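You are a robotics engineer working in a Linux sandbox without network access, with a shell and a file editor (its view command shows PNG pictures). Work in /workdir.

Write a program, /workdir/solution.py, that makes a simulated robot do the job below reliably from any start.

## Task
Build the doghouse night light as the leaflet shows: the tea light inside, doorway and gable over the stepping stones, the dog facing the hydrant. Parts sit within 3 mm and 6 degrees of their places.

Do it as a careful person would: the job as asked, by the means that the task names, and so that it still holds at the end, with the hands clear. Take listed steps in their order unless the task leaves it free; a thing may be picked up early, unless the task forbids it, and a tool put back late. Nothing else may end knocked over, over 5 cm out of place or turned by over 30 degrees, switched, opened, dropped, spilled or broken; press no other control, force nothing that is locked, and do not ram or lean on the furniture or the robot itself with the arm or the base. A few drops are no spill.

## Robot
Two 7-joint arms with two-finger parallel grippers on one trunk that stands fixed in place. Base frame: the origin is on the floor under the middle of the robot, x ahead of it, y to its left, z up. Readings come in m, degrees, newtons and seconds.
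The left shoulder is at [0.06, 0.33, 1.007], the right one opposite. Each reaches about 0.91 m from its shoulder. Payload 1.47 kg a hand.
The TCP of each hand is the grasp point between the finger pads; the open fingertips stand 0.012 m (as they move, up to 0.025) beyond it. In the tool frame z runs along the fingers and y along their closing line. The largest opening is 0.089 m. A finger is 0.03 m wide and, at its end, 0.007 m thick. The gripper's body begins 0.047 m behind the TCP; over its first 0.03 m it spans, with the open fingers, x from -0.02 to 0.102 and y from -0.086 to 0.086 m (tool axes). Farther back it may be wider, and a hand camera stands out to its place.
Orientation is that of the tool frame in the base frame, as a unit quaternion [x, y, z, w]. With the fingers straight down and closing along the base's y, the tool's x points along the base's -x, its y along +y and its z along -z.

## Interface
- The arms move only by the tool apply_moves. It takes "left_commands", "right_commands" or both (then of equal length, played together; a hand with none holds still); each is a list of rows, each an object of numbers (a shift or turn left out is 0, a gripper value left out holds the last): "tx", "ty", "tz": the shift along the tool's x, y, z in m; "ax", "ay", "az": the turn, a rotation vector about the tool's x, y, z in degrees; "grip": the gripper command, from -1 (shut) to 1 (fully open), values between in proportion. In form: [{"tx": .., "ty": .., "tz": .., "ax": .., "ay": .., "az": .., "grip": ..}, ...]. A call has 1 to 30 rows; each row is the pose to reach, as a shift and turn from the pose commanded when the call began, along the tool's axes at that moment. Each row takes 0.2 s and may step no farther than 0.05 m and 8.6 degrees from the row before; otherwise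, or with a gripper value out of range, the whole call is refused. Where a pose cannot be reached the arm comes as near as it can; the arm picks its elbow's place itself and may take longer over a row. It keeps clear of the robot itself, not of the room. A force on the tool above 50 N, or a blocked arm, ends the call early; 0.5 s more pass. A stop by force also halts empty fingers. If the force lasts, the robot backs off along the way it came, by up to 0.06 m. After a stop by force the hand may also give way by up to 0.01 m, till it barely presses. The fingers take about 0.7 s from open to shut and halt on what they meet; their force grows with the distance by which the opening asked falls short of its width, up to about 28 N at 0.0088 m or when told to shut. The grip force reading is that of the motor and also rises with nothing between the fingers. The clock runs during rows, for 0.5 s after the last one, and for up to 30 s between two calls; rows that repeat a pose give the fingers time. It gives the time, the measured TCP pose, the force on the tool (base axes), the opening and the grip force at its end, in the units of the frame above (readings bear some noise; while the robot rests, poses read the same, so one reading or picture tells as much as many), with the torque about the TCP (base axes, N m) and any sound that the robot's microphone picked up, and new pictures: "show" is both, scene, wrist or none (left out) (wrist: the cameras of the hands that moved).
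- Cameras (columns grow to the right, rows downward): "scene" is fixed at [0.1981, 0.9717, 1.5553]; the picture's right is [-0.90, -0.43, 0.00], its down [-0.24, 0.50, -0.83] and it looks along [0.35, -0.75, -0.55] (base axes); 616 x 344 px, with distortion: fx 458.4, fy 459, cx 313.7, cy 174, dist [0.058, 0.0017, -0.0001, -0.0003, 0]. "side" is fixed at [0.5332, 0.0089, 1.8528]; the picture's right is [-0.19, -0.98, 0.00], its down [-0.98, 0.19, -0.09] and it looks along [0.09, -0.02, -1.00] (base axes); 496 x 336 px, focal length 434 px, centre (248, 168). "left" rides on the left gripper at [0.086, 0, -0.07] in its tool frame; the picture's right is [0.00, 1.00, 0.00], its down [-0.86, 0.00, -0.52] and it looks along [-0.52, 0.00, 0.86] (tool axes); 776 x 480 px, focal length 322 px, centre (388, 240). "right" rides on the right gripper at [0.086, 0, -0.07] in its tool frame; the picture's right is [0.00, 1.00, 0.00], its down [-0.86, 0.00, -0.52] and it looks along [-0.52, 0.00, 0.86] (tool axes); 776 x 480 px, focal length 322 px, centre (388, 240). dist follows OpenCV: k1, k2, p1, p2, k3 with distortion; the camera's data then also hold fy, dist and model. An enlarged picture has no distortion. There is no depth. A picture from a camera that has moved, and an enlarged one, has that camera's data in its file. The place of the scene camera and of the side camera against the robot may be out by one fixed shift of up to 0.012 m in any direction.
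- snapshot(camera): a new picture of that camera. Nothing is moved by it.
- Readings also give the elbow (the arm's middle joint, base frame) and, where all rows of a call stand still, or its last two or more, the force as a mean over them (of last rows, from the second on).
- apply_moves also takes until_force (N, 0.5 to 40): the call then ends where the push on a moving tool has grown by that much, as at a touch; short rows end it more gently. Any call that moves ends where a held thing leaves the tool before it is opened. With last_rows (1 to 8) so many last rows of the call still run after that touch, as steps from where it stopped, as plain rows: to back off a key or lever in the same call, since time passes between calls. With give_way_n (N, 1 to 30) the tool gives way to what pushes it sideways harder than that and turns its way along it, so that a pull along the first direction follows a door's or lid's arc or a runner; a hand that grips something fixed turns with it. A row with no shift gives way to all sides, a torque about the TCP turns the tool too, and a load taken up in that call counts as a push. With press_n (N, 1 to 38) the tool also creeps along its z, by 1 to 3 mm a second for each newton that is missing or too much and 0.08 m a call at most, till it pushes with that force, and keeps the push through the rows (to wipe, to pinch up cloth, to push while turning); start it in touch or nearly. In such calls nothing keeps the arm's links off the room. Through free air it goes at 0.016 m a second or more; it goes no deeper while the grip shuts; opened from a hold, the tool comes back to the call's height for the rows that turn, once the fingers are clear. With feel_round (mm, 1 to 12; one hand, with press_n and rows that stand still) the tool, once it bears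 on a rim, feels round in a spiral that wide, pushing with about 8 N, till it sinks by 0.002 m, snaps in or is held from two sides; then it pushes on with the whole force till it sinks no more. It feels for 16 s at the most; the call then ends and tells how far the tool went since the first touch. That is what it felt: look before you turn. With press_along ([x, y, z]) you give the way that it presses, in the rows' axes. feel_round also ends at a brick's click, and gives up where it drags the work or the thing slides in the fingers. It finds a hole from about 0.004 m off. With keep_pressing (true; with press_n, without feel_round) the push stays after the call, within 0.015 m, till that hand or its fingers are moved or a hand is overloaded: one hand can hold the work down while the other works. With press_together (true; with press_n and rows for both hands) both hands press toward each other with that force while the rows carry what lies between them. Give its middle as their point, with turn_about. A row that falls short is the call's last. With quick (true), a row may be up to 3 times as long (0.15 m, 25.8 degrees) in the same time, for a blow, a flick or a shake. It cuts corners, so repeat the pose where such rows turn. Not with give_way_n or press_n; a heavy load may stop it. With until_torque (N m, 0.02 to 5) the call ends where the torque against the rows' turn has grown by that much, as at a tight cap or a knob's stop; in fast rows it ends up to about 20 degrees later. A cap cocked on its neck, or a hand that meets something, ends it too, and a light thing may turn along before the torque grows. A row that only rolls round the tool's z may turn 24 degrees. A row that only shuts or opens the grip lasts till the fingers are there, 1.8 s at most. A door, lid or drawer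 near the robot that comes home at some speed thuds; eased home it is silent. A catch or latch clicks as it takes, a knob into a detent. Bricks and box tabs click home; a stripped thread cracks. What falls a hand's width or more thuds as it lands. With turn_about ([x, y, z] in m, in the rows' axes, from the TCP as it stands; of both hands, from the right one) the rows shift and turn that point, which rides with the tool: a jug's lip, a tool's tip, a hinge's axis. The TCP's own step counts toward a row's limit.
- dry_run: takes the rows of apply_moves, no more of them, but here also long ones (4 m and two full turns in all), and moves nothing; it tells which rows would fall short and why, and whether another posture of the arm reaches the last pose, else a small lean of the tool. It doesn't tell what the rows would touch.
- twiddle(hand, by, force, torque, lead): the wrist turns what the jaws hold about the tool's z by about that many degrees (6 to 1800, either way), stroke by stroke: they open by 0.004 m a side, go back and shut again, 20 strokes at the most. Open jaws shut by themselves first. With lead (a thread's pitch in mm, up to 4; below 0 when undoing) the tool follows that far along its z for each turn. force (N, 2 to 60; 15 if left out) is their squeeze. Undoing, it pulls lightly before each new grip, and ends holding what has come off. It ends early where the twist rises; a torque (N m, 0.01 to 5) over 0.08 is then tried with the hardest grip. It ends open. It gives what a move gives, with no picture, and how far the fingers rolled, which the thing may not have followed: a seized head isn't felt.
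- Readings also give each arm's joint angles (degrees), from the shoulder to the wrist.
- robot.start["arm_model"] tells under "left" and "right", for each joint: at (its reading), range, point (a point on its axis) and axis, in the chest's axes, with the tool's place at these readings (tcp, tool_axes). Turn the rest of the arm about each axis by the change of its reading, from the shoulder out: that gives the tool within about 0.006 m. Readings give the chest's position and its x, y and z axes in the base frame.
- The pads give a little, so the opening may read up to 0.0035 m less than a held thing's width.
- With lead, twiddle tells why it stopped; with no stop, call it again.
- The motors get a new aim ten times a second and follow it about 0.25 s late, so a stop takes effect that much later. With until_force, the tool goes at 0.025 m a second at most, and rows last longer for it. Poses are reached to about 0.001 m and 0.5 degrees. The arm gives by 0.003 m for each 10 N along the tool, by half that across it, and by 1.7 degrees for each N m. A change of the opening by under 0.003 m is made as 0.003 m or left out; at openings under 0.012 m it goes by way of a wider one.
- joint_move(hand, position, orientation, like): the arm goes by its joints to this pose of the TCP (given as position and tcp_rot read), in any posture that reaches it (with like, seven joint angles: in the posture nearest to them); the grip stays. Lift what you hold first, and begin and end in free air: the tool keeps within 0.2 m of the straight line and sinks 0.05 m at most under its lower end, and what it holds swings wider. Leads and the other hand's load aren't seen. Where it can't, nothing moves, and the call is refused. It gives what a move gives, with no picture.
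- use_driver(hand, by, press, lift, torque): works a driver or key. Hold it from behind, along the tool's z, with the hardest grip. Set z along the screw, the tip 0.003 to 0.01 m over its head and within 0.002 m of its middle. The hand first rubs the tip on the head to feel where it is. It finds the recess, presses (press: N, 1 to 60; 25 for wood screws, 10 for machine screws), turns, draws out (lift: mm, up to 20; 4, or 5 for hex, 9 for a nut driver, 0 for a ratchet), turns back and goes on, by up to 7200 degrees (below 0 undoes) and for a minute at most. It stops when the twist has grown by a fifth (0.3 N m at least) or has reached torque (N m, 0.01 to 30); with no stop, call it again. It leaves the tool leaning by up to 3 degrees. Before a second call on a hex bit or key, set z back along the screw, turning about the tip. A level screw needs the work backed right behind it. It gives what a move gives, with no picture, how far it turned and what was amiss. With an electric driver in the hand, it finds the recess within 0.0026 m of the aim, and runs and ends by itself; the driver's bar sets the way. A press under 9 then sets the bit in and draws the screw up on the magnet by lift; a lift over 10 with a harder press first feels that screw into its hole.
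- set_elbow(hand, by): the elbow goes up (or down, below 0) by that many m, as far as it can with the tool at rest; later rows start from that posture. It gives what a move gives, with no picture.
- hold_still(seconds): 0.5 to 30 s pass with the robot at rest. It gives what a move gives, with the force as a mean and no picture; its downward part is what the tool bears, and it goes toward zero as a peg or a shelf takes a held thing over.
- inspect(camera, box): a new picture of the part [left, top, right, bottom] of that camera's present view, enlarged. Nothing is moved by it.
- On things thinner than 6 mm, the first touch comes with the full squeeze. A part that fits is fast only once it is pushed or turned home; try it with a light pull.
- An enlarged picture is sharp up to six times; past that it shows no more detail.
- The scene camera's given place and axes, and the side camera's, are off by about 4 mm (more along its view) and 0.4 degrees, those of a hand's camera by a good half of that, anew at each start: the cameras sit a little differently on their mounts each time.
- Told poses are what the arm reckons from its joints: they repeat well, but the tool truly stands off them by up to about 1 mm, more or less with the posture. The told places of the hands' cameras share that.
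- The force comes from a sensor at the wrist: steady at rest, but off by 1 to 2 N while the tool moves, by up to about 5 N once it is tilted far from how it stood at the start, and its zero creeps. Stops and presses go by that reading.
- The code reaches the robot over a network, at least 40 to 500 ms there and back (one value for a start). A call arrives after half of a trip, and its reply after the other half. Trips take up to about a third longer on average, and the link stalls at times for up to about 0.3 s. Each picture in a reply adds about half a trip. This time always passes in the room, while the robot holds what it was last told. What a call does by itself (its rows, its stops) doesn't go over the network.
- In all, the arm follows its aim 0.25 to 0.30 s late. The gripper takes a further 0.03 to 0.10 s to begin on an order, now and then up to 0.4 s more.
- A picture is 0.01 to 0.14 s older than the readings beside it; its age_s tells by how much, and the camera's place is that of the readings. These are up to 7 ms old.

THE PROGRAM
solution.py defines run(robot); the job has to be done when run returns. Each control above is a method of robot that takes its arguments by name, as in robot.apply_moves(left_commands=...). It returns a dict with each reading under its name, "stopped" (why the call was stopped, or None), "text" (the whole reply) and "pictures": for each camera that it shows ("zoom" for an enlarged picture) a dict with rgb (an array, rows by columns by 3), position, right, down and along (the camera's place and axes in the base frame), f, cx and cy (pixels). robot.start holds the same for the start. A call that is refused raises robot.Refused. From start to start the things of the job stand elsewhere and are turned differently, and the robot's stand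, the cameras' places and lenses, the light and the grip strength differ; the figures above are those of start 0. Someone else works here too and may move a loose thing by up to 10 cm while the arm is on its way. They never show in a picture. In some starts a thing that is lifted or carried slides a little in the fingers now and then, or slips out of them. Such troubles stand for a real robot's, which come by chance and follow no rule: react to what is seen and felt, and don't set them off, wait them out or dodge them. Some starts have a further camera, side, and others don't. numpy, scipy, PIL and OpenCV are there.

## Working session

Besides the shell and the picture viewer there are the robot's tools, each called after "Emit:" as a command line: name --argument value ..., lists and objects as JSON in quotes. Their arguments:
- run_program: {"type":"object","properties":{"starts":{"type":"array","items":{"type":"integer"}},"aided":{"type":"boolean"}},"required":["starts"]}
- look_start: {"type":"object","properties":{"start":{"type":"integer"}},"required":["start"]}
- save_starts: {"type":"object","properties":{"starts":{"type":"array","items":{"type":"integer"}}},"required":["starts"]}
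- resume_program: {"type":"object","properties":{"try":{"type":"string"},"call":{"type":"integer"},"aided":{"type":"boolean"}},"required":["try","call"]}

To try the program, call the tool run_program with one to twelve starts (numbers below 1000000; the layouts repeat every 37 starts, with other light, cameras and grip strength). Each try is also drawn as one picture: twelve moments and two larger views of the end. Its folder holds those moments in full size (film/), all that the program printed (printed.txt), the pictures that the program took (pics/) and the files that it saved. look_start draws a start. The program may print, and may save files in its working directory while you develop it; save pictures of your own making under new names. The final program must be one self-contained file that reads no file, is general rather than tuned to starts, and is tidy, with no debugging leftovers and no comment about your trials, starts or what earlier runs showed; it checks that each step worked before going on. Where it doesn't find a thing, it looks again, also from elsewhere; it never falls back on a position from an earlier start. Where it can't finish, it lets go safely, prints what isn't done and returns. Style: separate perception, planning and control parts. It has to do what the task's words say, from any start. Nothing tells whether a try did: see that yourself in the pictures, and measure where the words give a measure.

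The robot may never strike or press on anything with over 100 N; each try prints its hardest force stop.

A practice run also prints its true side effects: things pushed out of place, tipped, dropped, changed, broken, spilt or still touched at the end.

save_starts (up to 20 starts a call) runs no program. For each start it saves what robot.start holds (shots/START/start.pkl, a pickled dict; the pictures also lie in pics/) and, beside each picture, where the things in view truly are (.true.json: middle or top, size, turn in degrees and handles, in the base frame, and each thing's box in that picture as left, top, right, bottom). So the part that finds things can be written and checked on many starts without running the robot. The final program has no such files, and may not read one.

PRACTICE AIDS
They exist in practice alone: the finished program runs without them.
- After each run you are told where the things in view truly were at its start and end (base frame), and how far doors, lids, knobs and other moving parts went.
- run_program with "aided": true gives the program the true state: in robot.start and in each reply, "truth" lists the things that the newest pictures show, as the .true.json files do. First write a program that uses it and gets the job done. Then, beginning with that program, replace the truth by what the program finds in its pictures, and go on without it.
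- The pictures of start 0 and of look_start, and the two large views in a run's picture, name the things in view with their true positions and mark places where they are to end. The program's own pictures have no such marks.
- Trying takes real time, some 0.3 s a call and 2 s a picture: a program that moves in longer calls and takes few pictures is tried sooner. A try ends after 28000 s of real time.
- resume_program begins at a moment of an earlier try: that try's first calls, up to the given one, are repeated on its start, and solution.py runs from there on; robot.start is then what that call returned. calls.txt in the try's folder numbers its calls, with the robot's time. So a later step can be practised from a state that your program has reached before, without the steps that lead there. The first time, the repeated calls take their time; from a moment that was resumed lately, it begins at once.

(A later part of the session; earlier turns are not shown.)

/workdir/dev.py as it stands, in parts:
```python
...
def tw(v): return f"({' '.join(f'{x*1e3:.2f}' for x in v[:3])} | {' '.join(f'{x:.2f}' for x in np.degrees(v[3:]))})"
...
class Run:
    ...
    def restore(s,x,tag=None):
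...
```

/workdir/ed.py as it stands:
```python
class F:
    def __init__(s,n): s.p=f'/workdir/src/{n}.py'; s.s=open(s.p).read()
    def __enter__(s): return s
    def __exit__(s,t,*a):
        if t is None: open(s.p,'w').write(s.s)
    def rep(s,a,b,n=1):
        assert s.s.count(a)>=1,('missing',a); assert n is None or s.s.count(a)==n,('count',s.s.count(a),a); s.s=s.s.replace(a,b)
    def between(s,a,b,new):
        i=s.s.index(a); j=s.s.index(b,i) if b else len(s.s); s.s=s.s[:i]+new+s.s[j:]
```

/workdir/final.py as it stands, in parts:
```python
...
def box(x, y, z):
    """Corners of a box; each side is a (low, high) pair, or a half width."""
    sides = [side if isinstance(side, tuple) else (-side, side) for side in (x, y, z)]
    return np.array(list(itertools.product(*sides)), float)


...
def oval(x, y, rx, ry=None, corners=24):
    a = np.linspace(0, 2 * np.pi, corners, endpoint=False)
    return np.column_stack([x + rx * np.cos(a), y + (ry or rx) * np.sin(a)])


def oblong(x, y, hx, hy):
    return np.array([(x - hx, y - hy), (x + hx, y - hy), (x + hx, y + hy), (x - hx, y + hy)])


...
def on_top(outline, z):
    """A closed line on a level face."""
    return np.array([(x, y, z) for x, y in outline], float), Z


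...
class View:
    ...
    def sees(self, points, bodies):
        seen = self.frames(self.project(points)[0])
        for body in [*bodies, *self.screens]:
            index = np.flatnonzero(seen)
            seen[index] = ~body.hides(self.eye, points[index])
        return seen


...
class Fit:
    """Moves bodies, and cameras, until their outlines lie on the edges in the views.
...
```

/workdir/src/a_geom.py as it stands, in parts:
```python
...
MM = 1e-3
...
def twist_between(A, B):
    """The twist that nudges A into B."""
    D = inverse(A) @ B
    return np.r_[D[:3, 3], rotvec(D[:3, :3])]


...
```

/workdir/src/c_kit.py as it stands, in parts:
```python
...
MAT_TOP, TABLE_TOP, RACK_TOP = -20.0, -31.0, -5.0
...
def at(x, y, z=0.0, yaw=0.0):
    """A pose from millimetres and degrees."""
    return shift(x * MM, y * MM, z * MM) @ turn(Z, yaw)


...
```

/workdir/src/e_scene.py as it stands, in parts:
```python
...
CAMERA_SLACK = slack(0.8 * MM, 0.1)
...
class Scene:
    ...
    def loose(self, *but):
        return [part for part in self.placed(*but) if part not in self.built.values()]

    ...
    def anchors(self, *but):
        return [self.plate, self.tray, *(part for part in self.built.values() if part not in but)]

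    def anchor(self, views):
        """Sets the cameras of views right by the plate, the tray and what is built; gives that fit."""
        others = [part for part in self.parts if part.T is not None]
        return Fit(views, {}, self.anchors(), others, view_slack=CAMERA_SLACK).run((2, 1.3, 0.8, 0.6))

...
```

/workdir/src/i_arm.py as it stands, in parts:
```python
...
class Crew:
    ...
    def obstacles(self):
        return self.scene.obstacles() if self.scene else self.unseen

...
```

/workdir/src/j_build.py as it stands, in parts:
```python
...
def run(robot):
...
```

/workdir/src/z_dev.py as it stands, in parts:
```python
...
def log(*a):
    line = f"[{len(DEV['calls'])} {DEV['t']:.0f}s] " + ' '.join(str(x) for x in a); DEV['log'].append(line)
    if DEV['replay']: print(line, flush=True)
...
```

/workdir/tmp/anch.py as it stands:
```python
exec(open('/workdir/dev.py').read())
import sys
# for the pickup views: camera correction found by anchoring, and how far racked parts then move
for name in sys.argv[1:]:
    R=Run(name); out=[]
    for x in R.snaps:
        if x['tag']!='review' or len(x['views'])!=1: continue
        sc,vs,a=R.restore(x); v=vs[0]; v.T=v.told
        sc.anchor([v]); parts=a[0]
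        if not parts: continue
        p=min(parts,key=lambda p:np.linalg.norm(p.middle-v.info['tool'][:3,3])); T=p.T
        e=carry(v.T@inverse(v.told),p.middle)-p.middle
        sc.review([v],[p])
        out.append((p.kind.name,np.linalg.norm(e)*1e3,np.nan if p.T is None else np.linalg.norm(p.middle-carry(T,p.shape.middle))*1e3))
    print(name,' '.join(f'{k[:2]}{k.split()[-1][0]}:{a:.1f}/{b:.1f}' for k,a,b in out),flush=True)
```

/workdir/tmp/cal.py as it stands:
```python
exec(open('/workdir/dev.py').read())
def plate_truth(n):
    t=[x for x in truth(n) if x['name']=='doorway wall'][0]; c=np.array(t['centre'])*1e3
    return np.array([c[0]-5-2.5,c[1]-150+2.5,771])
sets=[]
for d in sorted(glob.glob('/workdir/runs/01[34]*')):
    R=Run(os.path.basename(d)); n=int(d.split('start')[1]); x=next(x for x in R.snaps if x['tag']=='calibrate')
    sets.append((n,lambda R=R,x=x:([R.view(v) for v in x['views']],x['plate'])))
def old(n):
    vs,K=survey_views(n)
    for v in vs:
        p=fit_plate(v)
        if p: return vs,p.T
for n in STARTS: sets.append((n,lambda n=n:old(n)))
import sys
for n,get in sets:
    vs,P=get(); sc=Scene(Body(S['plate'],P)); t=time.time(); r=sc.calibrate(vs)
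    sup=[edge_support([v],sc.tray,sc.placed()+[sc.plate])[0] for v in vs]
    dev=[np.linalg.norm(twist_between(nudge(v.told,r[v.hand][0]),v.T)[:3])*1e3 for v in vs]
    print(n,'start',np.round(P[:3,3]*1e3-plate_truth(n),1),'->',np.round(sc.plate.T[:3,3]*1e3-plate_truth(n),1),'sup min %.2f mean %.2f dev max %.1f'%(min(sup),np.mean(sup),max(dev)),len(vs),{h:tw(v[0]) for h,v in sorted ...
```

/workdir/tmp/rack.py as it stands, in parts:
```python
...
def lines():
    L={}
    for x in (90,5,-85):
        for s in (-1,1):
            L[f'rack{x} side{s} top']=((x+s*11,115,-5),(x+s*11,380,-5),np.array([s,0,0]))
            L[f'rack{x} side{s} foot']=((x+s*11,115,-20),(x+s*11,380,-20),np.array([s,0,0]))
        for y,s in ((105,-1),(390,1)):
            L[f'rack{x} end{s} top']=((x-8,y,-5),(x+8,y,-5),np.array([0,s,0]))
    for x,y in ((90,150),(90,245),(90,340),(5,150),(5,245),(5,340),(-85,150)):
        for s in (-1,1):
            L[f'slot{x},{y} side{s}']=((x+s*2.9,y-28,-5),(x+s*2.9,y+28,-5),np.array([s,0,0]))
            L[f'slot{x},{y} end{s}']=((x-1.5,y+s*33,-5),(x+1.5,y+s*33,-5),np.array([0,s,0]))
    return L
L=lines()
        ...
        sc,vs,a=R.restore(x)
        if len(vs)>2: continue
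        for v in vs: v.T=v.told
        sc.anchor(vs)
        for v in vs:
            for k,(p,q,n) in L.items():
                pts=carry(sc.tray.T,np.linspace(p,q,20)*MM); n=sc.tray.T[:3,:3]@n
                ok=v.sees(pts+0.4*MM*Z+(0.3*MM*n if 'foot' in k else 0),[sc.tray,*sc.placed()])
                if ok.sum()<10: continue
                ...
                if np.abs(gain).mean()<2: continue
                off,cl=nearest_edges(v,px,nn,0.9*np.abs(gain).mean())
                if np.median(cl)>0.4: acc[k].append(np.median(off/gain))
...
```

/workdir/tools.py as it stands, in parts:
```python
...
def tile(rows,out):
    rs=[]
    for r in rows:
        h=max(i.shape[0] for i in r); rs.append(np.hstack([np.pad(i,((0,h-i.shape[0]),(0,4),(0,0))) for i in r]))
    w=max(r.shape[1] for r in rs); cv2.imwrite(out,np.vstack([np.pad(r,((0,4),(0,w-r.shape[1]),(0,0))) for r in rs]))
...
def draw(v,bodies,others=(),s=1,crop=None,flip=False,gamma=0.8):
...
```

```bash
cd /workdir && export OMP_NUM_THREADS=1 && python3 - <<'E'
from ed import F
with F('c_kit') as f:
    f.rep('''    rims = [oblong(95, y, 4.9, 4.9) for y in (-395, -445)] + [oval(5, y, 4.4) for y in (-357, -423)]
''','''    rims = [oblong(95, y, 4.9, 4.9) for y in (-395, -445)] + [oval(5, y, 4.4) for y in (-357, -423)]
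    rims += [oblong(x, y, 2.7, 33) for x, y in SLOT_MIDDLES] + [oblong(-85, 245, 4.4, 11.4)]
''')
    f.rep("[on_top(rim, RACK_TOP) for rim in rims + [oblong(-85, 245, 4.4, 11.4)]], spacing=4.0)","[on_top(rim, RACK_TOP) for rim in rims], spacing=4.0)")
    f.rep("MAT_TOP, TABLE_TOP, RACK_TOP =","SLOT_MIDDLES = [(x, y) for x in (90, 5) for y in (150, 245, 340)] + [(-85, 150)]\nMAT_TOP, TABLE_TOP, RACK_TOP =")
    f.rep("PANEL_SLOTS = [at(x, y, -18.3, 90) for x in (90, 5) for y in (150, 245, 340)] + [at(-85, 150, -18.3, 90)]","PANEL_SLOTS = [at(x, y, -18.3, 90) for x, y in SLOT_MIDDLES]")
with F('g_motion') as f:
    f.rep("merit * (0.5 + 0.5 * np.abs(rays @ self.axis))","merit * (0.25 + np.abs(rays @ self.axis))")
E
python3 tmp/anch.py 014_start0 014_start2 014_start6 014_start15; python3 tmp/cal.py | cut -c1-200
```

```text
014_start0 tel:0.6/0.6 hop:0.4/0.3 hop:1.0/0.6 hop:0.8/0.7 hop:0.6/0.4 wiw:2.0/0.5 wiw:2.0/0.7 wiw:1.9/0.3 dow:2.1/0.2 fep:0.6/0.3 fep:3.4/1.7 pif:0.4/0.4 pif:1.8/0.3 pif:1.8/0.3 ror:0.3/0.3 bos:1.6/0.9 bos:2.1/0.4 bos:0.9/0.9 trt:4.0/0.0 dod:1.9/0.7 hyh:0.6/0.2
014_start2 tel:2.2/1.0 hop:2.0/1.3 hop:2.2/0.8 hop:2.9/0.9 hop:2.9/0.6 wiw:0.8/0.9 wiw:0.9/1.1 wiw:0.7/0.9 dow:1.1/0.2 fep:0.6/0.5 fep:1.4/1.2 pif:1.3/0.4 pif:0.7/0.2 pif:1.2/0.3 ror:3.6/4.4 bos:0.8/0.8 trt:1.8/1.5 dod:0.8/0.6 dod:0.6/0.3 hyh:1.7/0.4
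014_start6 tel:0.9/1.5 hop:1.4/0.8 hop:1.0/1.0 hop:1.6/0.9 hop:1.6/1.1 wiw:0.9/0.1 wiw:1.2/0.4 wiw:1.8/0.8 dow:2.4/0.3 fep:0.6/0.4 fep:1.5/1.4 pif:1.7/0.4 pif:1.7/0.2 pif:1.8/0.2 ror:0.7/0.6 bos:1.8/0.7 trt:0.5/0.9 dod:1.1/0.9 hyh:1.8/0.3
014_start15 tel:1.5/1.6 hop:1.7/1.4 hop:2.0/1.8 hop:2.0/1.4 hop:2.1/1.2 wiw:1.1/0.0 wiw:1.2/0.3 wiw:1.4/0.0 dow:2.5/0.2 fep:2.1/2.1 fep:0.6/0.0 fep:1.4/0.2 pif:2.2/0.4 pif:1.9/0.3 pif:1.9/0.3 ror:1.9/0.4 bos:1.8/0.8 trt:1.6/0.0 dod:0.6/1.0 hyh:2.7/1.4
1 start [-1.9  1.8 -0.9] -> [-0.1 -0.5  0.4] sup min 0.70 mean 0.86 dev max 0.7 12 {'left': '(2.35 -1.02 -0.41 | -0.06 -0.08 0.12)', 'right': '(0.98 -2.03 3.28 | -0.09 -0.20 0.10)'} 8s
0 start [1.9 0.4 0.1] -> [ 0.3  0.2 -0.1] sup min 0.75 mean 0.84 dev max 0.6 12 {'left': '(0.61 1.29 0.06 | -0.01 -0.04 0.07)', 'right': '(0.12 1.79 2.02 | 0.11 -0.12 0.15)'} 7s
1 start [-1.5  2.  -0.8] -> [-0.2 -0.6  0.3] sup min 0.71 mean 0.87 dev max 0.6 12 {'left': '(2.29 -0.99 -0.46 | -0.05 -0.07 0.11)', 'right': '(0.91 -2.04 3.23 | -0.10 -0.20 0.10)'} 7s
15 start [-1.7  1.3 -1.8] -> [-0.3  0.5 -0.3] sup min 0.84 mean 0.89 dev max 0.8 12 {'left': '(1.00 0.03 -0.62 | 0.23 -0.00 0.11)', 'right': '(-2.12 0.72 1.15 | -0.09 -0.20 0.12)'} 7s
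2 start [ 4.6  0.5 -2. ] -> [0.4 0.4 0.1] sup min 0.80 mean 0.87 dev max 0.5 12 {'left': '(0.43 1.20 -2.05 | -0.31 -0.10 -0.01)', 'right': '(0.39 1.28 0.89 | -0.01 -0.03 -0.17)'} 7s
25 start [ 0.6 -0.1  7.7] -> [-0.9 -0.3 -0. ] sup min 0.74 mean 0.87 dev max 0.8 12 {'left': '(-1.78 0.34 8.15 | -0.07 0.19 0.04)', 'right': '(-0.38 0.55 0.18 | -0.12 0.12 0.15)'} 7s
3 start [-1.3 -1.8 -2.1] -> [-0.7 -0.4  0.2] sup min 0.79 mean 0.87 dev max 1.1 12 {'left': '(-0.15 -3.39 -2.96 | -0.34 -0.20 0.07)', 'right': '(0.21 0.61 2.42 | -0.25 0.50 -0.11)'} 7s
4 start [-1.8  0.8 -1.9] -> [ 0.3  0.3 -0.5] sup min 0.83 mean 0.89 dev max 1.4 12 {'left': '(0.40 -1.05 0.01 | 0.05 0.09 -0.11)', 'right': '(1.37 0.16 1.27 | 0.05 0.16 0.16)'} 7s
6 start [ 1.3 -2.3 -1.7] -> [0.7 0.4 0.6] sup min 0.82 mean 0.88 dev max 0.7 12 {'left': '(-1.82 1.48 -1.94 | 0.12 0.00 -0.24)', 'right': '(-0.48 -1.51 -0.60 | 0.19 0.30 -0.10)'} 7s
0 start [ 2.   0.1 -0.3] -> [ 0.4  0.2 -0.1] sup min 0.77 mean 0.85 dev max 0.7 13 {'left': '(0.67 1.17 0.13 | 0.01 -0.06 0.07)', 'right': '(-0.02 1.56 2.06 | 0.02 -0.10 0.17)'} 7s
1 start [-0.8  2.  -0.6] -> [-0.2 -0.6  0.2] sup min 0.83 mean 0.88 dev max 0.7 13 {'left': '(2.49 -0.98 -0.35 | -0.06 -0.03 0.08)', 'right': '(0.69 -2.24 3.32 | -0.08 -0.16 0.08)'} 7s
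2 start [ 3.6 -0.8 -2.5] -> [0.  0.4 0. ] sup min 0.79 mean 0.86 dev max 0.6 13 {'left': '(0.27 1.30 -2.01 | -0.32 -0.09 0.03)', 'right': '(0.12 0.97 0.67 | -0.02 -0.05 -0.14)'} 7s
5 start [-1.4 -0.5  0. ] -> [-1.3  0.5 -0.1] sup min 0.76 mean 0.85 dev max 1.5 13 {'left': '(-2.64 -0.24 1.06 | -0.02 0.09 0.23)', 'right': '(-1.23 1.23 -1.96 | -0.09 -0.10 0.04)'} 7s
9 start [3.3 2.5 2. ] -> [-0.5 -0.2 -0. ] sup min 0.36 mean 0.83 dev max 1.4 13 {'left': '(1.46 0.96 3.68 | -0.16 0.14 -0.26)', 'right': '(0.30 -0.10 0.86 | -0.00 -0.39 -0.39)'} 8s
15 start [-1.5  1.5 -1. ] -> [-0.3  0.4 -0.5] sup min 0.83 mean 0.88 dev max 0.8 13 {'left': '(0.94 0.02 -0.44 | 0.25 -0.03 0.16)', 'right': '(-2.12 0.15 1.13 | -0.07 -0.28 0.15)'} 7s
16 start [-0.2 -1.4  1.8] -> [ 0.4 -0.4  0.6] sup min 0.82 mean 0.89 dev max 0.8 13 {'left': '(-1.38 -0.19 1.11 | 0.00 -0.08 0.14)', 'right': '(-2.62 -0.15 -0.37 | 0.04 0.13 -0.12)'} 7s
19 start [-3.4  1.9 -4.4] -> [-0.6 -0.1 -0.3] sup min 0.74 mean 0.86 dev max 0.6 13 {'left': '(1.15 -1.79 -4.48 | -0.01 0.22 -0.12)', 'right': '(1.12 -1.19 -0.74 | 0.01 0.00 -0.11)'} 7s
25 start [2.8 1.7 7.1] -> [-0.8 -0.4  0.1] sup min 0.74 mean 0.85 dev max 0.8 13 {'left': '(-1.64 0.22 8.02 | -0.09 0.18 0.03)', 'right': '(-0.28 0.95 0.24 | -0.12 0.12 0.18)'} 7s
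28 start [-1.3  0.9  1.1] -> [-0.2  0.4  0.3] sup min 0.81 mean 0.88 dev max 0.7 13 {'left': '(-0.69 -0.73 0.62 | 0.11 -0.00 0.16)', 'right': '(2.67 1.91 2.51 | -0.05 -0.26 0.04)'} 7s
30 start [-0.7  1.1  0.3] -> [-0.2 -0.2 -0.2] sup min 0.78 mean 0.87 dev max 1.0 13 {'left': '(0.82 -0.57 0.88 | 0.12 -0.01 -0.04)', 'right': '(0.20 -1.03 -0.95 | 0.17 -0.03 -0.14)'} 8s
31 start [-0.4 -2.  -0.6] -> [0.2 0.4 0.4] sup min 0.75 mean 0.89 dev max 1.1 13 {'left': '(-2.08 0.93 -1.08 | 0.01 0.01 -0.03)', 'right': '(1.67 1.53 2.12 | -0.11 0.09 -0.03)'} 7s
```

```bash
cd /workdir && export OMP_NUM_THREADS=1 && grep -A4 -E "TAKE roof" runs/014_start2/log.txt | cut -c1-200;  grep -A4 -E "TAKE (tree|fence post)" runs/014_start0/log.txt | grep -E "TAKE|review" | cut -c1-200; cat > tmp/b2.py <<'E'
exec(open('/workdir/dev.py').read())
import re
rows=[]
for name,kind,i in (('014_start2','roof',0),('014_start0','tree',0),('014_start0','fence post',1)):
    R=Run(name); call=int(re.findall(rf"\[(\d+) \d+s\]   review \[.*?'{kind}'",open(R.dir+'/log.txt').read())[i]); sc,vs,a=R.restore(call,'review'); v=vs[0]
    print(tw(twist_between(v.told,v.T))); v.T=v.told
    r=[draw(v,[sc.tray,sc.plate,*a[0]],sc.obstacles(),s=1.0)];  sc.anchor([v]); print(tw(twist_between(v.told,v.T))); r.append(draw(v,[sc.tray,sc.plate,*a[0]],sc.obstacles(),s=1.0)); rows.append(r)
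tile(rows,'tmp/o.png')
E
python3 tmp/b2.py
```

```text
[312 766s] TAKE roof right at [191, -388, 0] w16 lean 13/15 cost 4.2 -> seat [-2, 2, 66]
[313 768s]    cmd right 1 {} open 30.0 gf 0.1 F [ 0.3 -0.4 -0.6] None
[315 774s]   review [('roof', '(-0.58 -0.36 -0.33 | -0.00 0.15 -0.21) 0.93')] cam (0.21 -2.57 -0.42 | 0.04 0.03 0.00)
[318 780s]    cmd right 1 {} open 15.9 gf 28.0 F [-0.4 -0.3 -0.5] None
[320 787s]    park left
[216 570s] TAKE fence post right at [39, -189, 5] w18 lean 0/0 cost 2.6 -> seat [35, -110, 0]
[218 576s]   review [('fence post', '(0.29 0.01 0.10 | 0.11 0.01 -0.25) 0.93')] cam (-0.83 -0.30 0.09 | -0.11 0.08 0.03)
[233 611s] TAKE fence post right at [160, -270, -7] w18 lean 15/15 cost 3.0 -> seat [-40, -110, 0]
[235 616s]   review [('fence post', '(1.33 0.55 -0.45 | -0.57 -0.27 0.26) 0.90')] cam (0.45 0.60 3.31 | 0.03 -0.08 0.02)
[443 1162s] TAKE tree right at [186, -364, 10] w34 lean 16/15 cost 5.4 -> seat [-2, -79, 0]
[446 1171s]   review [('tree', '(0.00 0.00 0.00 | 0.00 0.00 0.00) 0.22')] cam (1.32 0.99 3.67 | 0.09 0.08 -0.01)
(-1.11 -2.48 -1.08 | -0.02 0.09 0.05)
(-0.95 -2.29 -1.71 | -0.08 -0.03 0.04)
(-0.47 1.06 0.74 | 0.13 -0.02 0.01)
(-0.44 0.87 0.57 | 0.11 -0.03 0.01)
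(-0.68 -1.07 -0.09 | -0.15 0.06 0.08)
(-0.97 -0.75 -0.23 | -0.10 0.09 0.08)
```

View /workdir/tmp/o.png

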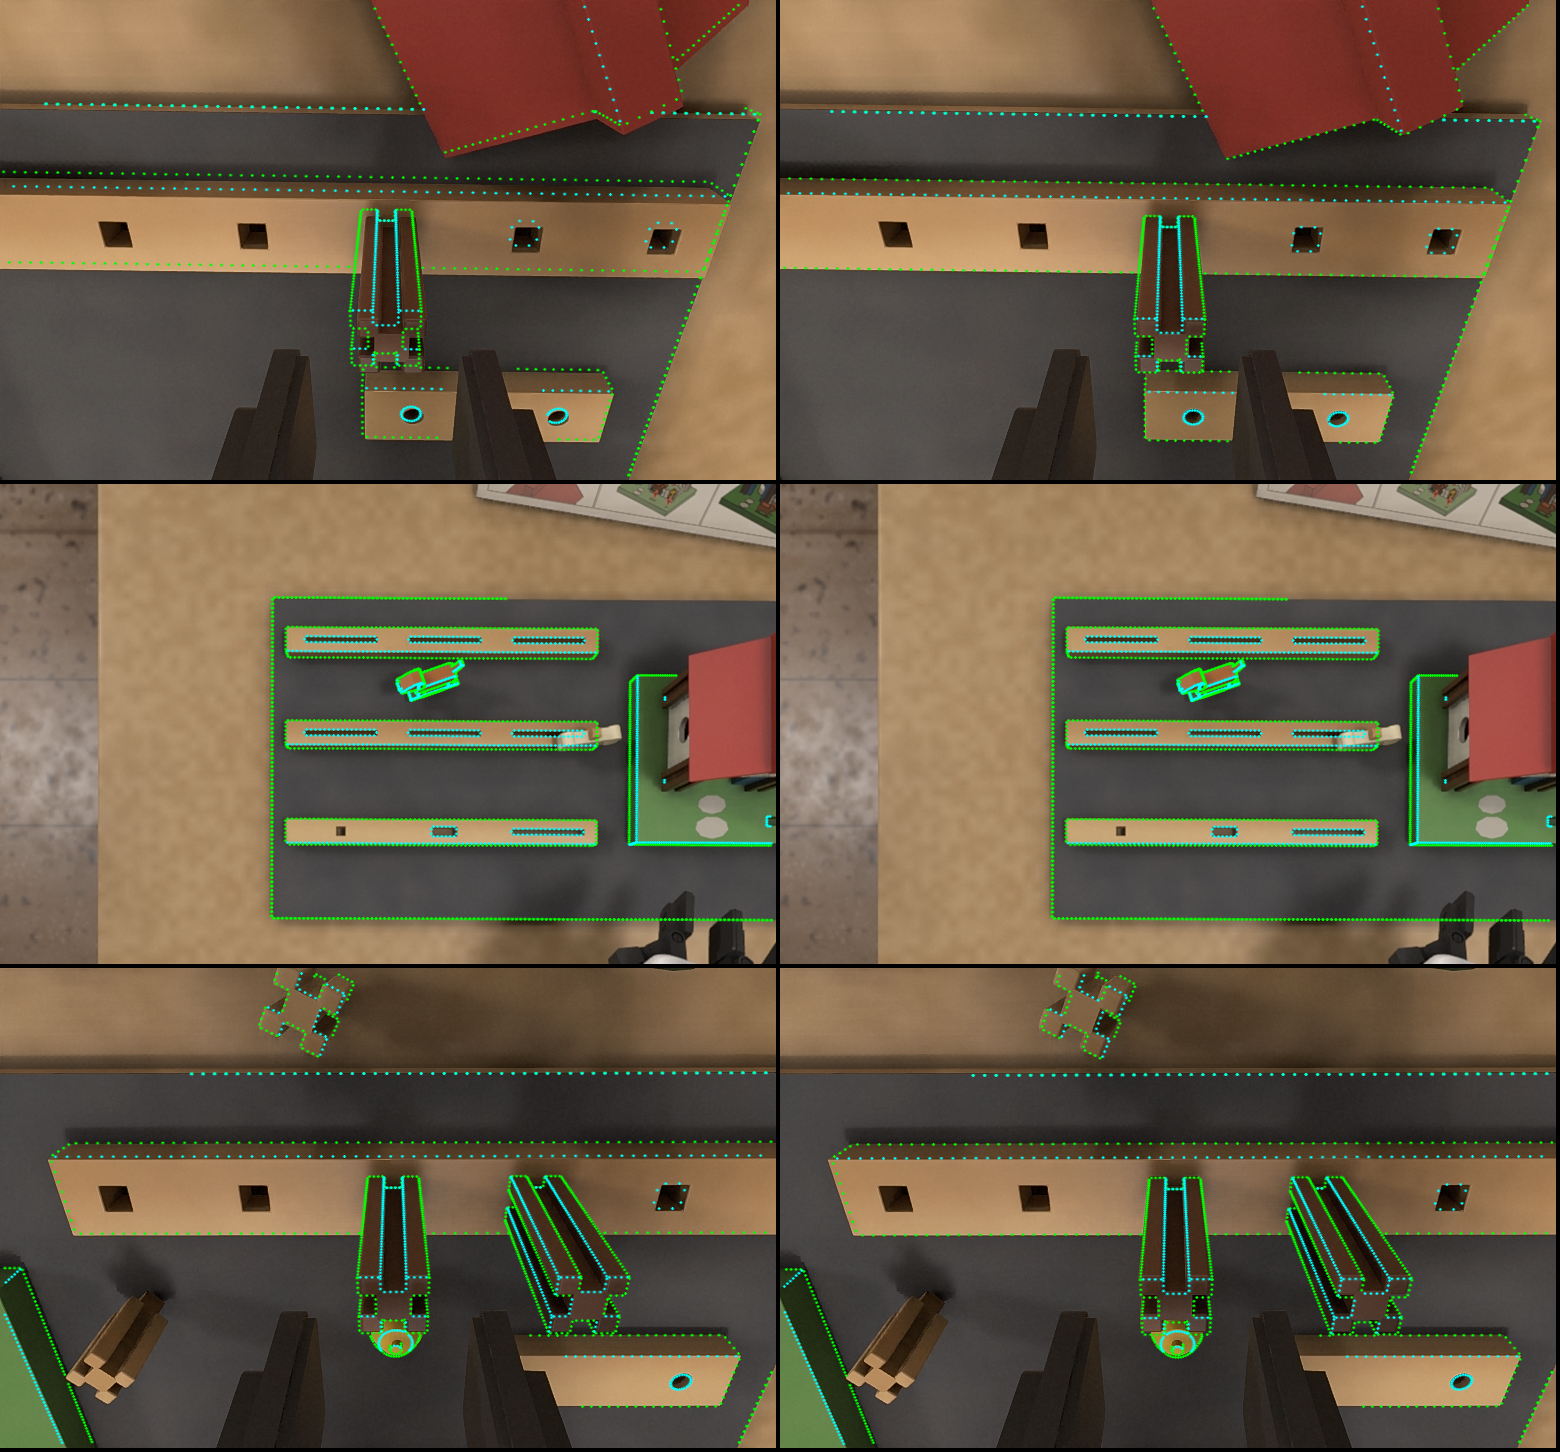

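```bash
cd /workdir && export OMP_NUM_THREADS=1 && cat > tmp/b2.py <<'E'
exec(open('/workdir/dev.py').read())
rows=[]
for name,call in (('014_start2',315),('014_start0',446),('014_start0',235)):
    R=Run(name); sc,vs,a=R.restore(call,'review'); v=vs[0]
    print(tw(twist_between(v.told,v.T))); v.T=v.told
    r=[draw(v,[sc.tray,sc.plate,*a[0]],sc.obstacles(),s=1.0)];  sc.anchor([v]); print(tw(twist_between(v.told,v.T))); r.append(draw(v,[sc.tray,sc.plate,*a[0]],sc.obstacles(),s=1.0)); rows.append(r)
tile(rows,'tmp/o.png')
E
python3 tmp/b2.py
```

```text
(0.21 -2.57 -0.42 | 0.04 0.03 0.00)
(-0.19 -0.45 3.51 | 0.06 0.15 -0.09)
(1.32 0.99 3.67 | 0.09 0.08 -0.01)
(1.35 0.99 3.67 | 0.09 0.07 -0.02)
(0.45 0.60 3.31 | 0.03 -0.08 0.02)
(1.16 0.30 3.23 | 0.05 -0.06 0.01)
```

View /workdir/tmp/o.png

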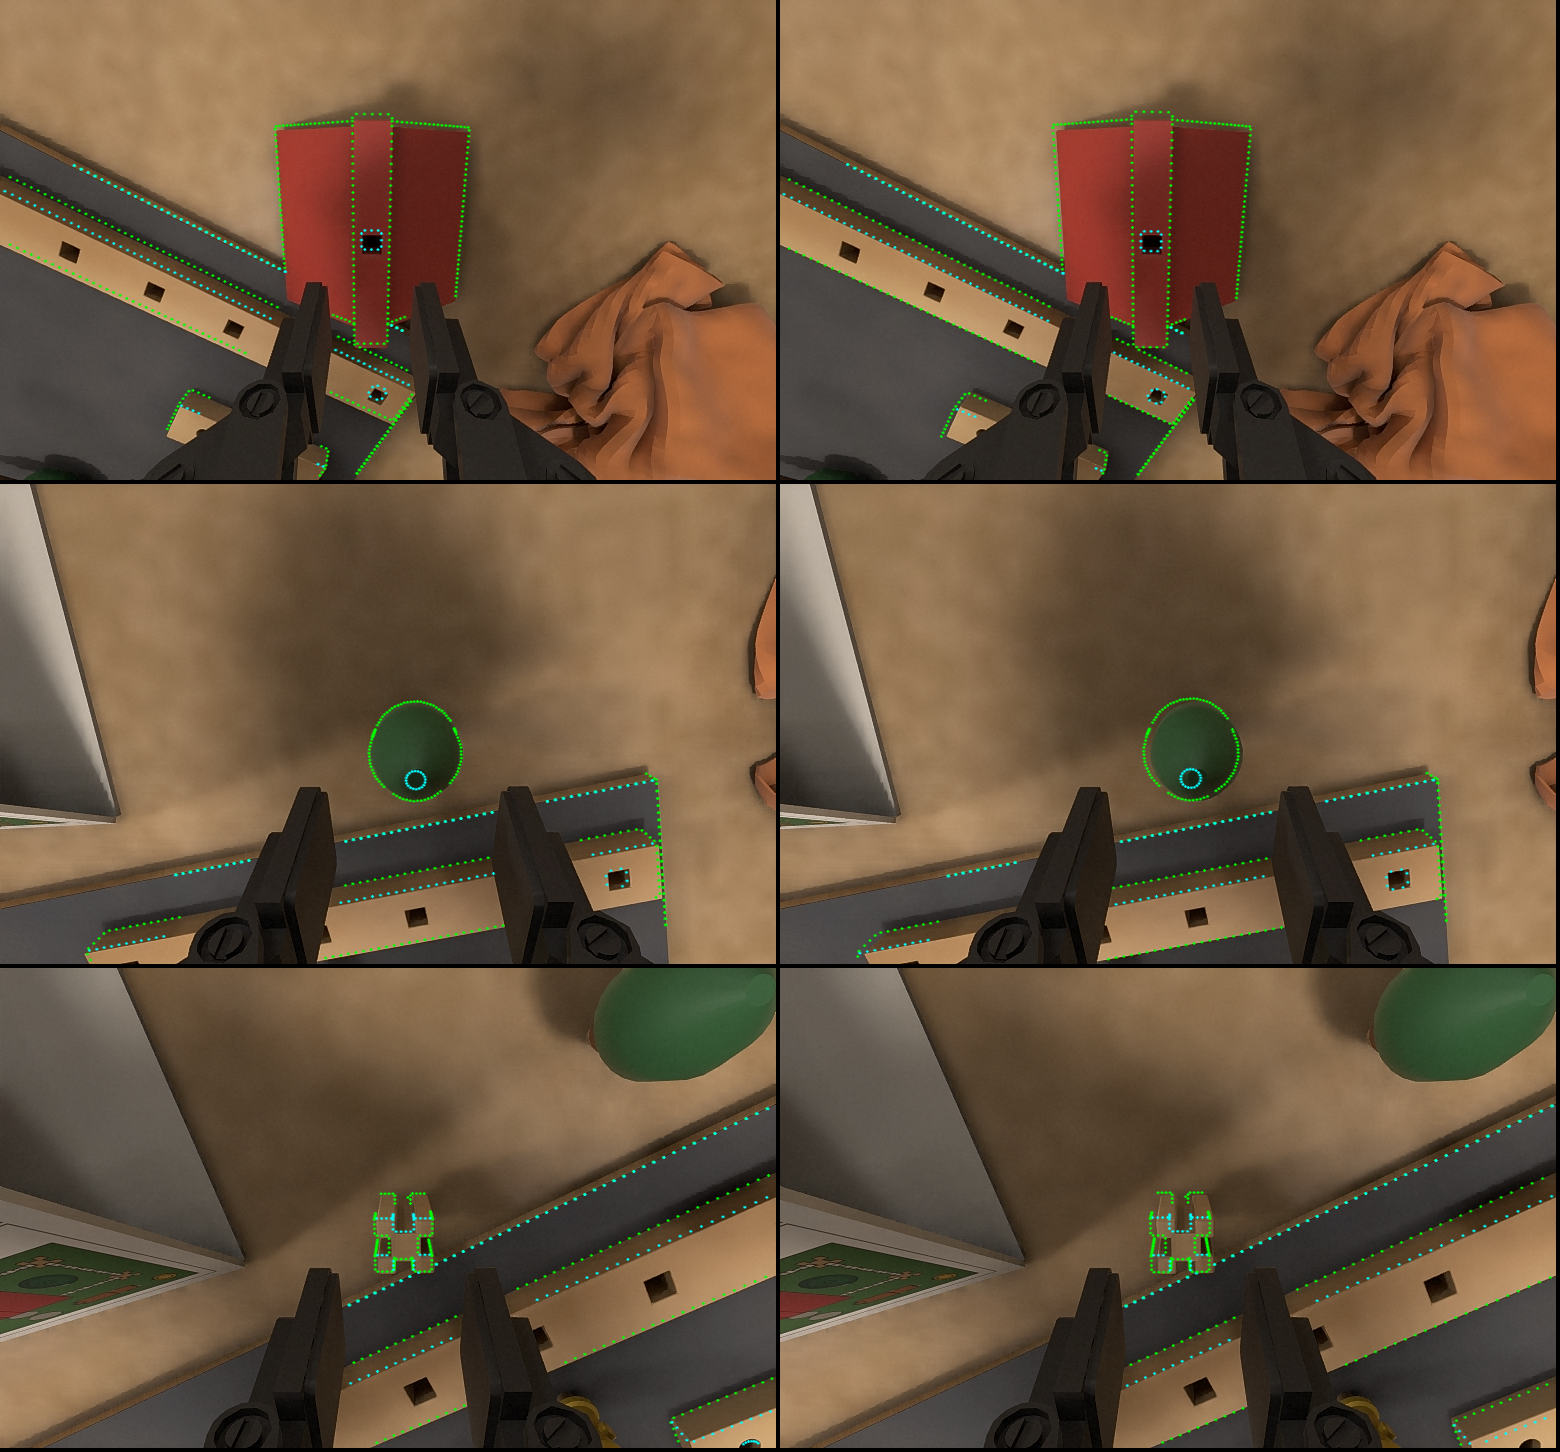

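```bash
cd /workdir && export OMP_NUM_THREADS=1 && python3 - <<'E'
s=open('tmp/rack.py').read()
a=s.index("    for x in (90,5,-85):"); b=s.index("    return L")
s=s[:a]+'''    for nm,(x0,x1),(y0,y1) in (('post',(80,110),(-465,-175)),('small',(-10,20),(-445,-335))):
        for x,sg in ((x0,-1),(x1,1)):
            L[f'{nm} side{sg} top']=((x,y0+8,-5),(x,y1-8,-5),np.array([sg,0,0])); L[f'{nm} side{sg} foot']=((x,y0+8,-20),(x,y1-8,-20),np.array([sg,0,0]))
        for y,sg in ((y0,-1),(y1,1)):
            L[f'{nm} end{sg} top']=((x0+4,y,-5),(x1-4,y,-5),np.array([0,sg,0])); L[f'{nm} end{sg} foot']=((x0+4,y,-20),(x1-4,y,-20),np.array([0,sg,0]))
    for y0 in (-450,-300,-150,100,250):
        for x,sg in ((135,1),(-165,-1)):
            L[f'board{y0} {sg} top']=((x,y0,-20),(x,y0+140,-20),np.array([sg,0,0])); L[f'board{y0} {sg} foot']=((x,y0,-31),(x,y0+140,-31),np.array([sg,0,0]))
            L[f'board{y0} {sg} -30foot']=((x,y0,-30),(x,y0+140,-30),np.array([sg,0,0]))
    L['board end-1 top']=((-100,-475,-20),(120,-475,-20),np.array([0,-1,0])); L['board end1 top']=((-100,405,-20),(120,405,-20),np.array([0,1,0]))
'''+s[b:]
s=s.replace("0.9*np.abs(gain).mean())","1.0*np.abs(gain).mean())").replace("v.sees(pts+0.4*MM*Z+(0.3*MM*n if 'foot' in k else 0)","v.sees(pts+0.4*MM*Z+(0.9*MM*n if 'foot' in k else 0)").replace("if len(vs)>2: continue","if len(vs)>2 or (len(vs)==1 and False): continue").replace("        sc.anchor(vs)\n","        Fit(vs,{},sc.anchors()+sc.loose(),[],view_slack=CAMERA_SLACK).run((2,1.3,.8,.6))\n")
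open('tmp/rack2.py','w').write(s)
E
python3 tmp/rack2.py
```

```text
post side-1 top              n 16   0.08 sd 0.35
post side-1 foot             n  5  -0.04 sd 0.24
post side1 top               n 19  -0.28 sd 0.38
post side1 foot              n 12   0.05 sd 0.54
post end-1 top               n  7  -0.31 sd 0.97
post end-1 foot              n  4  -0.11 sd 0.17
post end1 top                n 11  -0.35 sd 0.77
post end1 foot               n  7  -0.19 sd 0.63
small side-1 top             n 12  -0.02 sd 0.09
small side-1 foot            n  6  -0.34 sd 0.40
small side1 top              n 12  -0.06 sd 0.14
small side1 foot             n 11  -0.07 sd 0.20
small end-1 top              n 14  -0.16 sd 0.28
small end-1 foot             n  4  -0.24 sd 0.13
small end1 top               n 17   0.07 sd 0.28
small end1 foot              n 13  -0.24 sd 0.50
board-450 1 top              n 15   0.06 sd 0.23
board-450 1 foot             n  7  -0.26 sd 0.33
board-450 1 -30foot          n  7  -0.03 sd 0.37
board-450 -1 top             n  8   0.01 sd 0.02
board-450 -1 foot            n  1   0.12 sd 0.00
board-450 -1 -30foot         n  1  -0.86 sd 0.00
board-300 1 top              n 24   0.07 sd 0.24
board-300 1 foot             n 12  -0.20 sd 0.36
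board-300 1 -30foot          n 13  -0.02 sd 0.42
board-300 -1 top             n  9   0.02 sd 0.06
board-300 -1 foot            n  2  -0.44 sd 0.21
board-300 -1 -30foot         n  2   0.07 sd 0.63
board-150 1 top              n 11   0.04 sd 0.13
board-150 1 foot             n 10  -0.49 sd 0.54
board-150 1 -30foot          n  9  -0.39 sd 0.48
board-150 -1 top             n  5  -0.01 sd 0.03
board-150 -1 foot            n  3  -0.13 sd 0.38
board-150 -1 -30foot         n  3  -0.00 sd 0.36
board100 1 top               n 19  -0.00 sd 0.06
board100 1 foot              n  3  -0.35 sd 0.35
board100 1 -30foot           n  3  -0.12 sd 0.23
board100 -1 top              n  5   0.00 sd 0.01
board250 1 top               n 16  -0.01 sd 0.03
board250 1 foot              n  3   0.41 sd 0.40
board250 1 -30foot           n  3   0.38 sd 0.36
board250 -1 top              n  4  -0.01 sd 0.00
board end-1 top              n 11   0.03 sd 0.05
board end1 top               n  8   0.00 sd 0.03
```

```bash
cd /workdir && export OMP_NUM_THREADS=1 && python3 - <<'E'
from ed import F
with F('c_kit') as f:
    f.rep("box((80.0, 110.4), (-465.2, -175.7), height)","box((80.0, 110.0), (-465.0, -175.0), height)")
    f.rep("rims = [oblong(95, y, 4.9, 4.9) for y in (-395, -445)]","rims = [oblong(95, y, 4.8, 4.8) for y in range(-195, -446, -50)]")
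E
python3 tmp/anch.py 014_start0 014_start2 014_start6 014_start15; python3 tmp/cal.py | cut -c1-200 | head -9
```

```text
014_start0 tel:0.7/0.6 hop:0.2/0.2 hop:0.5/0.6 hop:0.4/0.4 hop:0.3/0.7 wiw:2.0/0.5 wiw:2.0/0.7 wiw:1.9/0.3 dow:2.1/0.2 fep:0.3/0.2 fep:3.5/1.7 pif:0.4/0.4 pif:1.8/0.3 pif:1.8/0.3 ror:0.3/0.3 bos:1.6/0.9 bos:2.1/0.4 bos:0.9/0.9 trt:3.7/0.0 dod:1.9/0.7 hyh:0.6/0.1
014_start2 tel:2.2/1.0 hop:1.9/1.2 hop:2.3/1.1 hop:1.9/1.6 hop:2.1/1.0 wiw:0.8/0.9 wiw:0.9/1.1 wiw:0.7/0.9 dow:1.1/0.2 fep:0.6/0.5 fep:1.4/1.1 pif:1.3/0.4 pif:0.7/0.2 pif:1.2/0.3 ror:1.7/1.3 bos:0.8/0.8 trt:1.8/1.5 dod:0.8/0.6 dod:0.6/0.3 hyh:1.7/0.4
014_start6 tel:0.9/1.5 hop:1.6/0.8 hop:1.2/0.7 hop:1.5/1.0 hop:1.5/1.2 wiw:0.9/0.1 wiw:1.2/0.4 wiw:1.8/0.8 dow:2.4/0.3 fep:0.6/0.4 fep:1.5/1.4 pif:1.7/0.4 pif:1.7/0.2 pif:1.8/0.2 ror:0.7/0.6 bos:1.8/0.7 trt:0.5/0.9 dod:1.1/0.9 hyh:1.8/0.3
014_start15 tel:1.5/1.6 hop:1.5/1.3 hop:1.9/1.9 hop:1.8/1.4 hop:1.8/1.2 wiw:1.1/0.0 wiw:1.2/0.3 wiw:1.4/0.0 dow:2.5/0.2 fep:2.5/2.3 fep:0.6/0.0 fep:1.4/0.2 pif:2.2/0.4 pif:1.9/0.3 pif:1.9/0.3 ror:1.9/0.4 bos:1.8/0.8 trt:1.5/0.0 dod:0.6/1.0 hyh:2.7/1.4
1 start [-1.9  1.8 -0.9] -> [-0.1 -0.5  0.4] sup min 0.68 mean 0.86 dev max 0.6 12 {'left': '(2.34 -1.01 -0.40 | -0.06 -0.07 0.12)', 'right': '(0.96 -2.03 3.27 | -0.09 -0.20 0.10)'} 8s
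0 start [1.9 0.4 0.1] -> [ 0.4  0.3 -0.1] sup min 0.73 mean 0.84 dev max 0.6 12 {'left': '(0.57 1.32 0.09 | -0.01 -0.03 0.06)', 'right': '(0.15 1.76 1.97 | 0.10 -0.12 0.15)'} 7s
1 start [-1.5  2.  -0.8] -> [-0.1 -0.6  0.3] sup min 0.69 mean 0.86 dev max 0.6 12 {'left': '(2.28 -0.97 -0.42 | -0.04 -0.07 0.11)', 'right': '(0.89 -2.04 3.24 | -0.10 -0.19 0.10)'} 8s
15 start [-1.7  1.3 -1.8] -> [-0.3  0.5 -0.3] sup min 0.84 mean 0.89 dev max 0.9 12 {'left': '(0.94 0.04 -0.56 | 0.23 0.01 0.11)', 'right': '(-2.05 0.69 1.13 | -0.09 -0.20 0.11)'} 8s
2 start [ 4.6  0.5 -2. ] -> [0.4 0.4 0.1] sup min 0.80 mean 0.87 dev max 0.5 12 {'left': '(0.37 1.20 -1.98 | -0.31 -0.10 -0.02)', 'right': '(0.45 1.33 0.93 | 0.00 -0.02 -0.18)'} 7s
25 start [ 0.6 -0.1  7.7] -> [-0.8 -0.2  0. ] sup min 0.73 mean 0.86 dev max 0.7 12 {'left': '(-1.83 0.32 8.20 | -0.08 0.20 0.04)', 'right': '(-0.41 0.52 0.08 | -0.13 0.14 0.14)'} 8s
3 start [-1.3 -1.8 -2.1] -> [-0.7 -0.4  0.1] sup min 0.79 mean 0.87 dev max 1.1 12 {'left': '(-0.20 -3.43 -2.88 | -0.35 -0.19 0.06)', 'right': '(0.16 0.62 2.43 | -0.25 0.51 -0.12)'} 8s
4 start [-1.8  0.8 -1.9] -> [ 0.3  0.3 -0.5] sup min 0.82 mean 0.88 dev max 1.5 12 {'left': '(0.35 -1.07 0.03 | 0.05 0.10 -0.11)', 'right': '(1.29 0.18 1.25 | 0.05 0.17 0.16)'} 7s
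6 start [ 1.3 -2.3 -1.7] -> [0.7 0.4 0.5] sup min 0.80 mean 0.88 dev max 0.7 12 {'left': '(-1.92 1.53 -1.88 | 0.12 0.01 -0.25)', 'right': '(-0.45 -1.51 -0.63 | 0.19 0.30 -0.11)'} 7s
```

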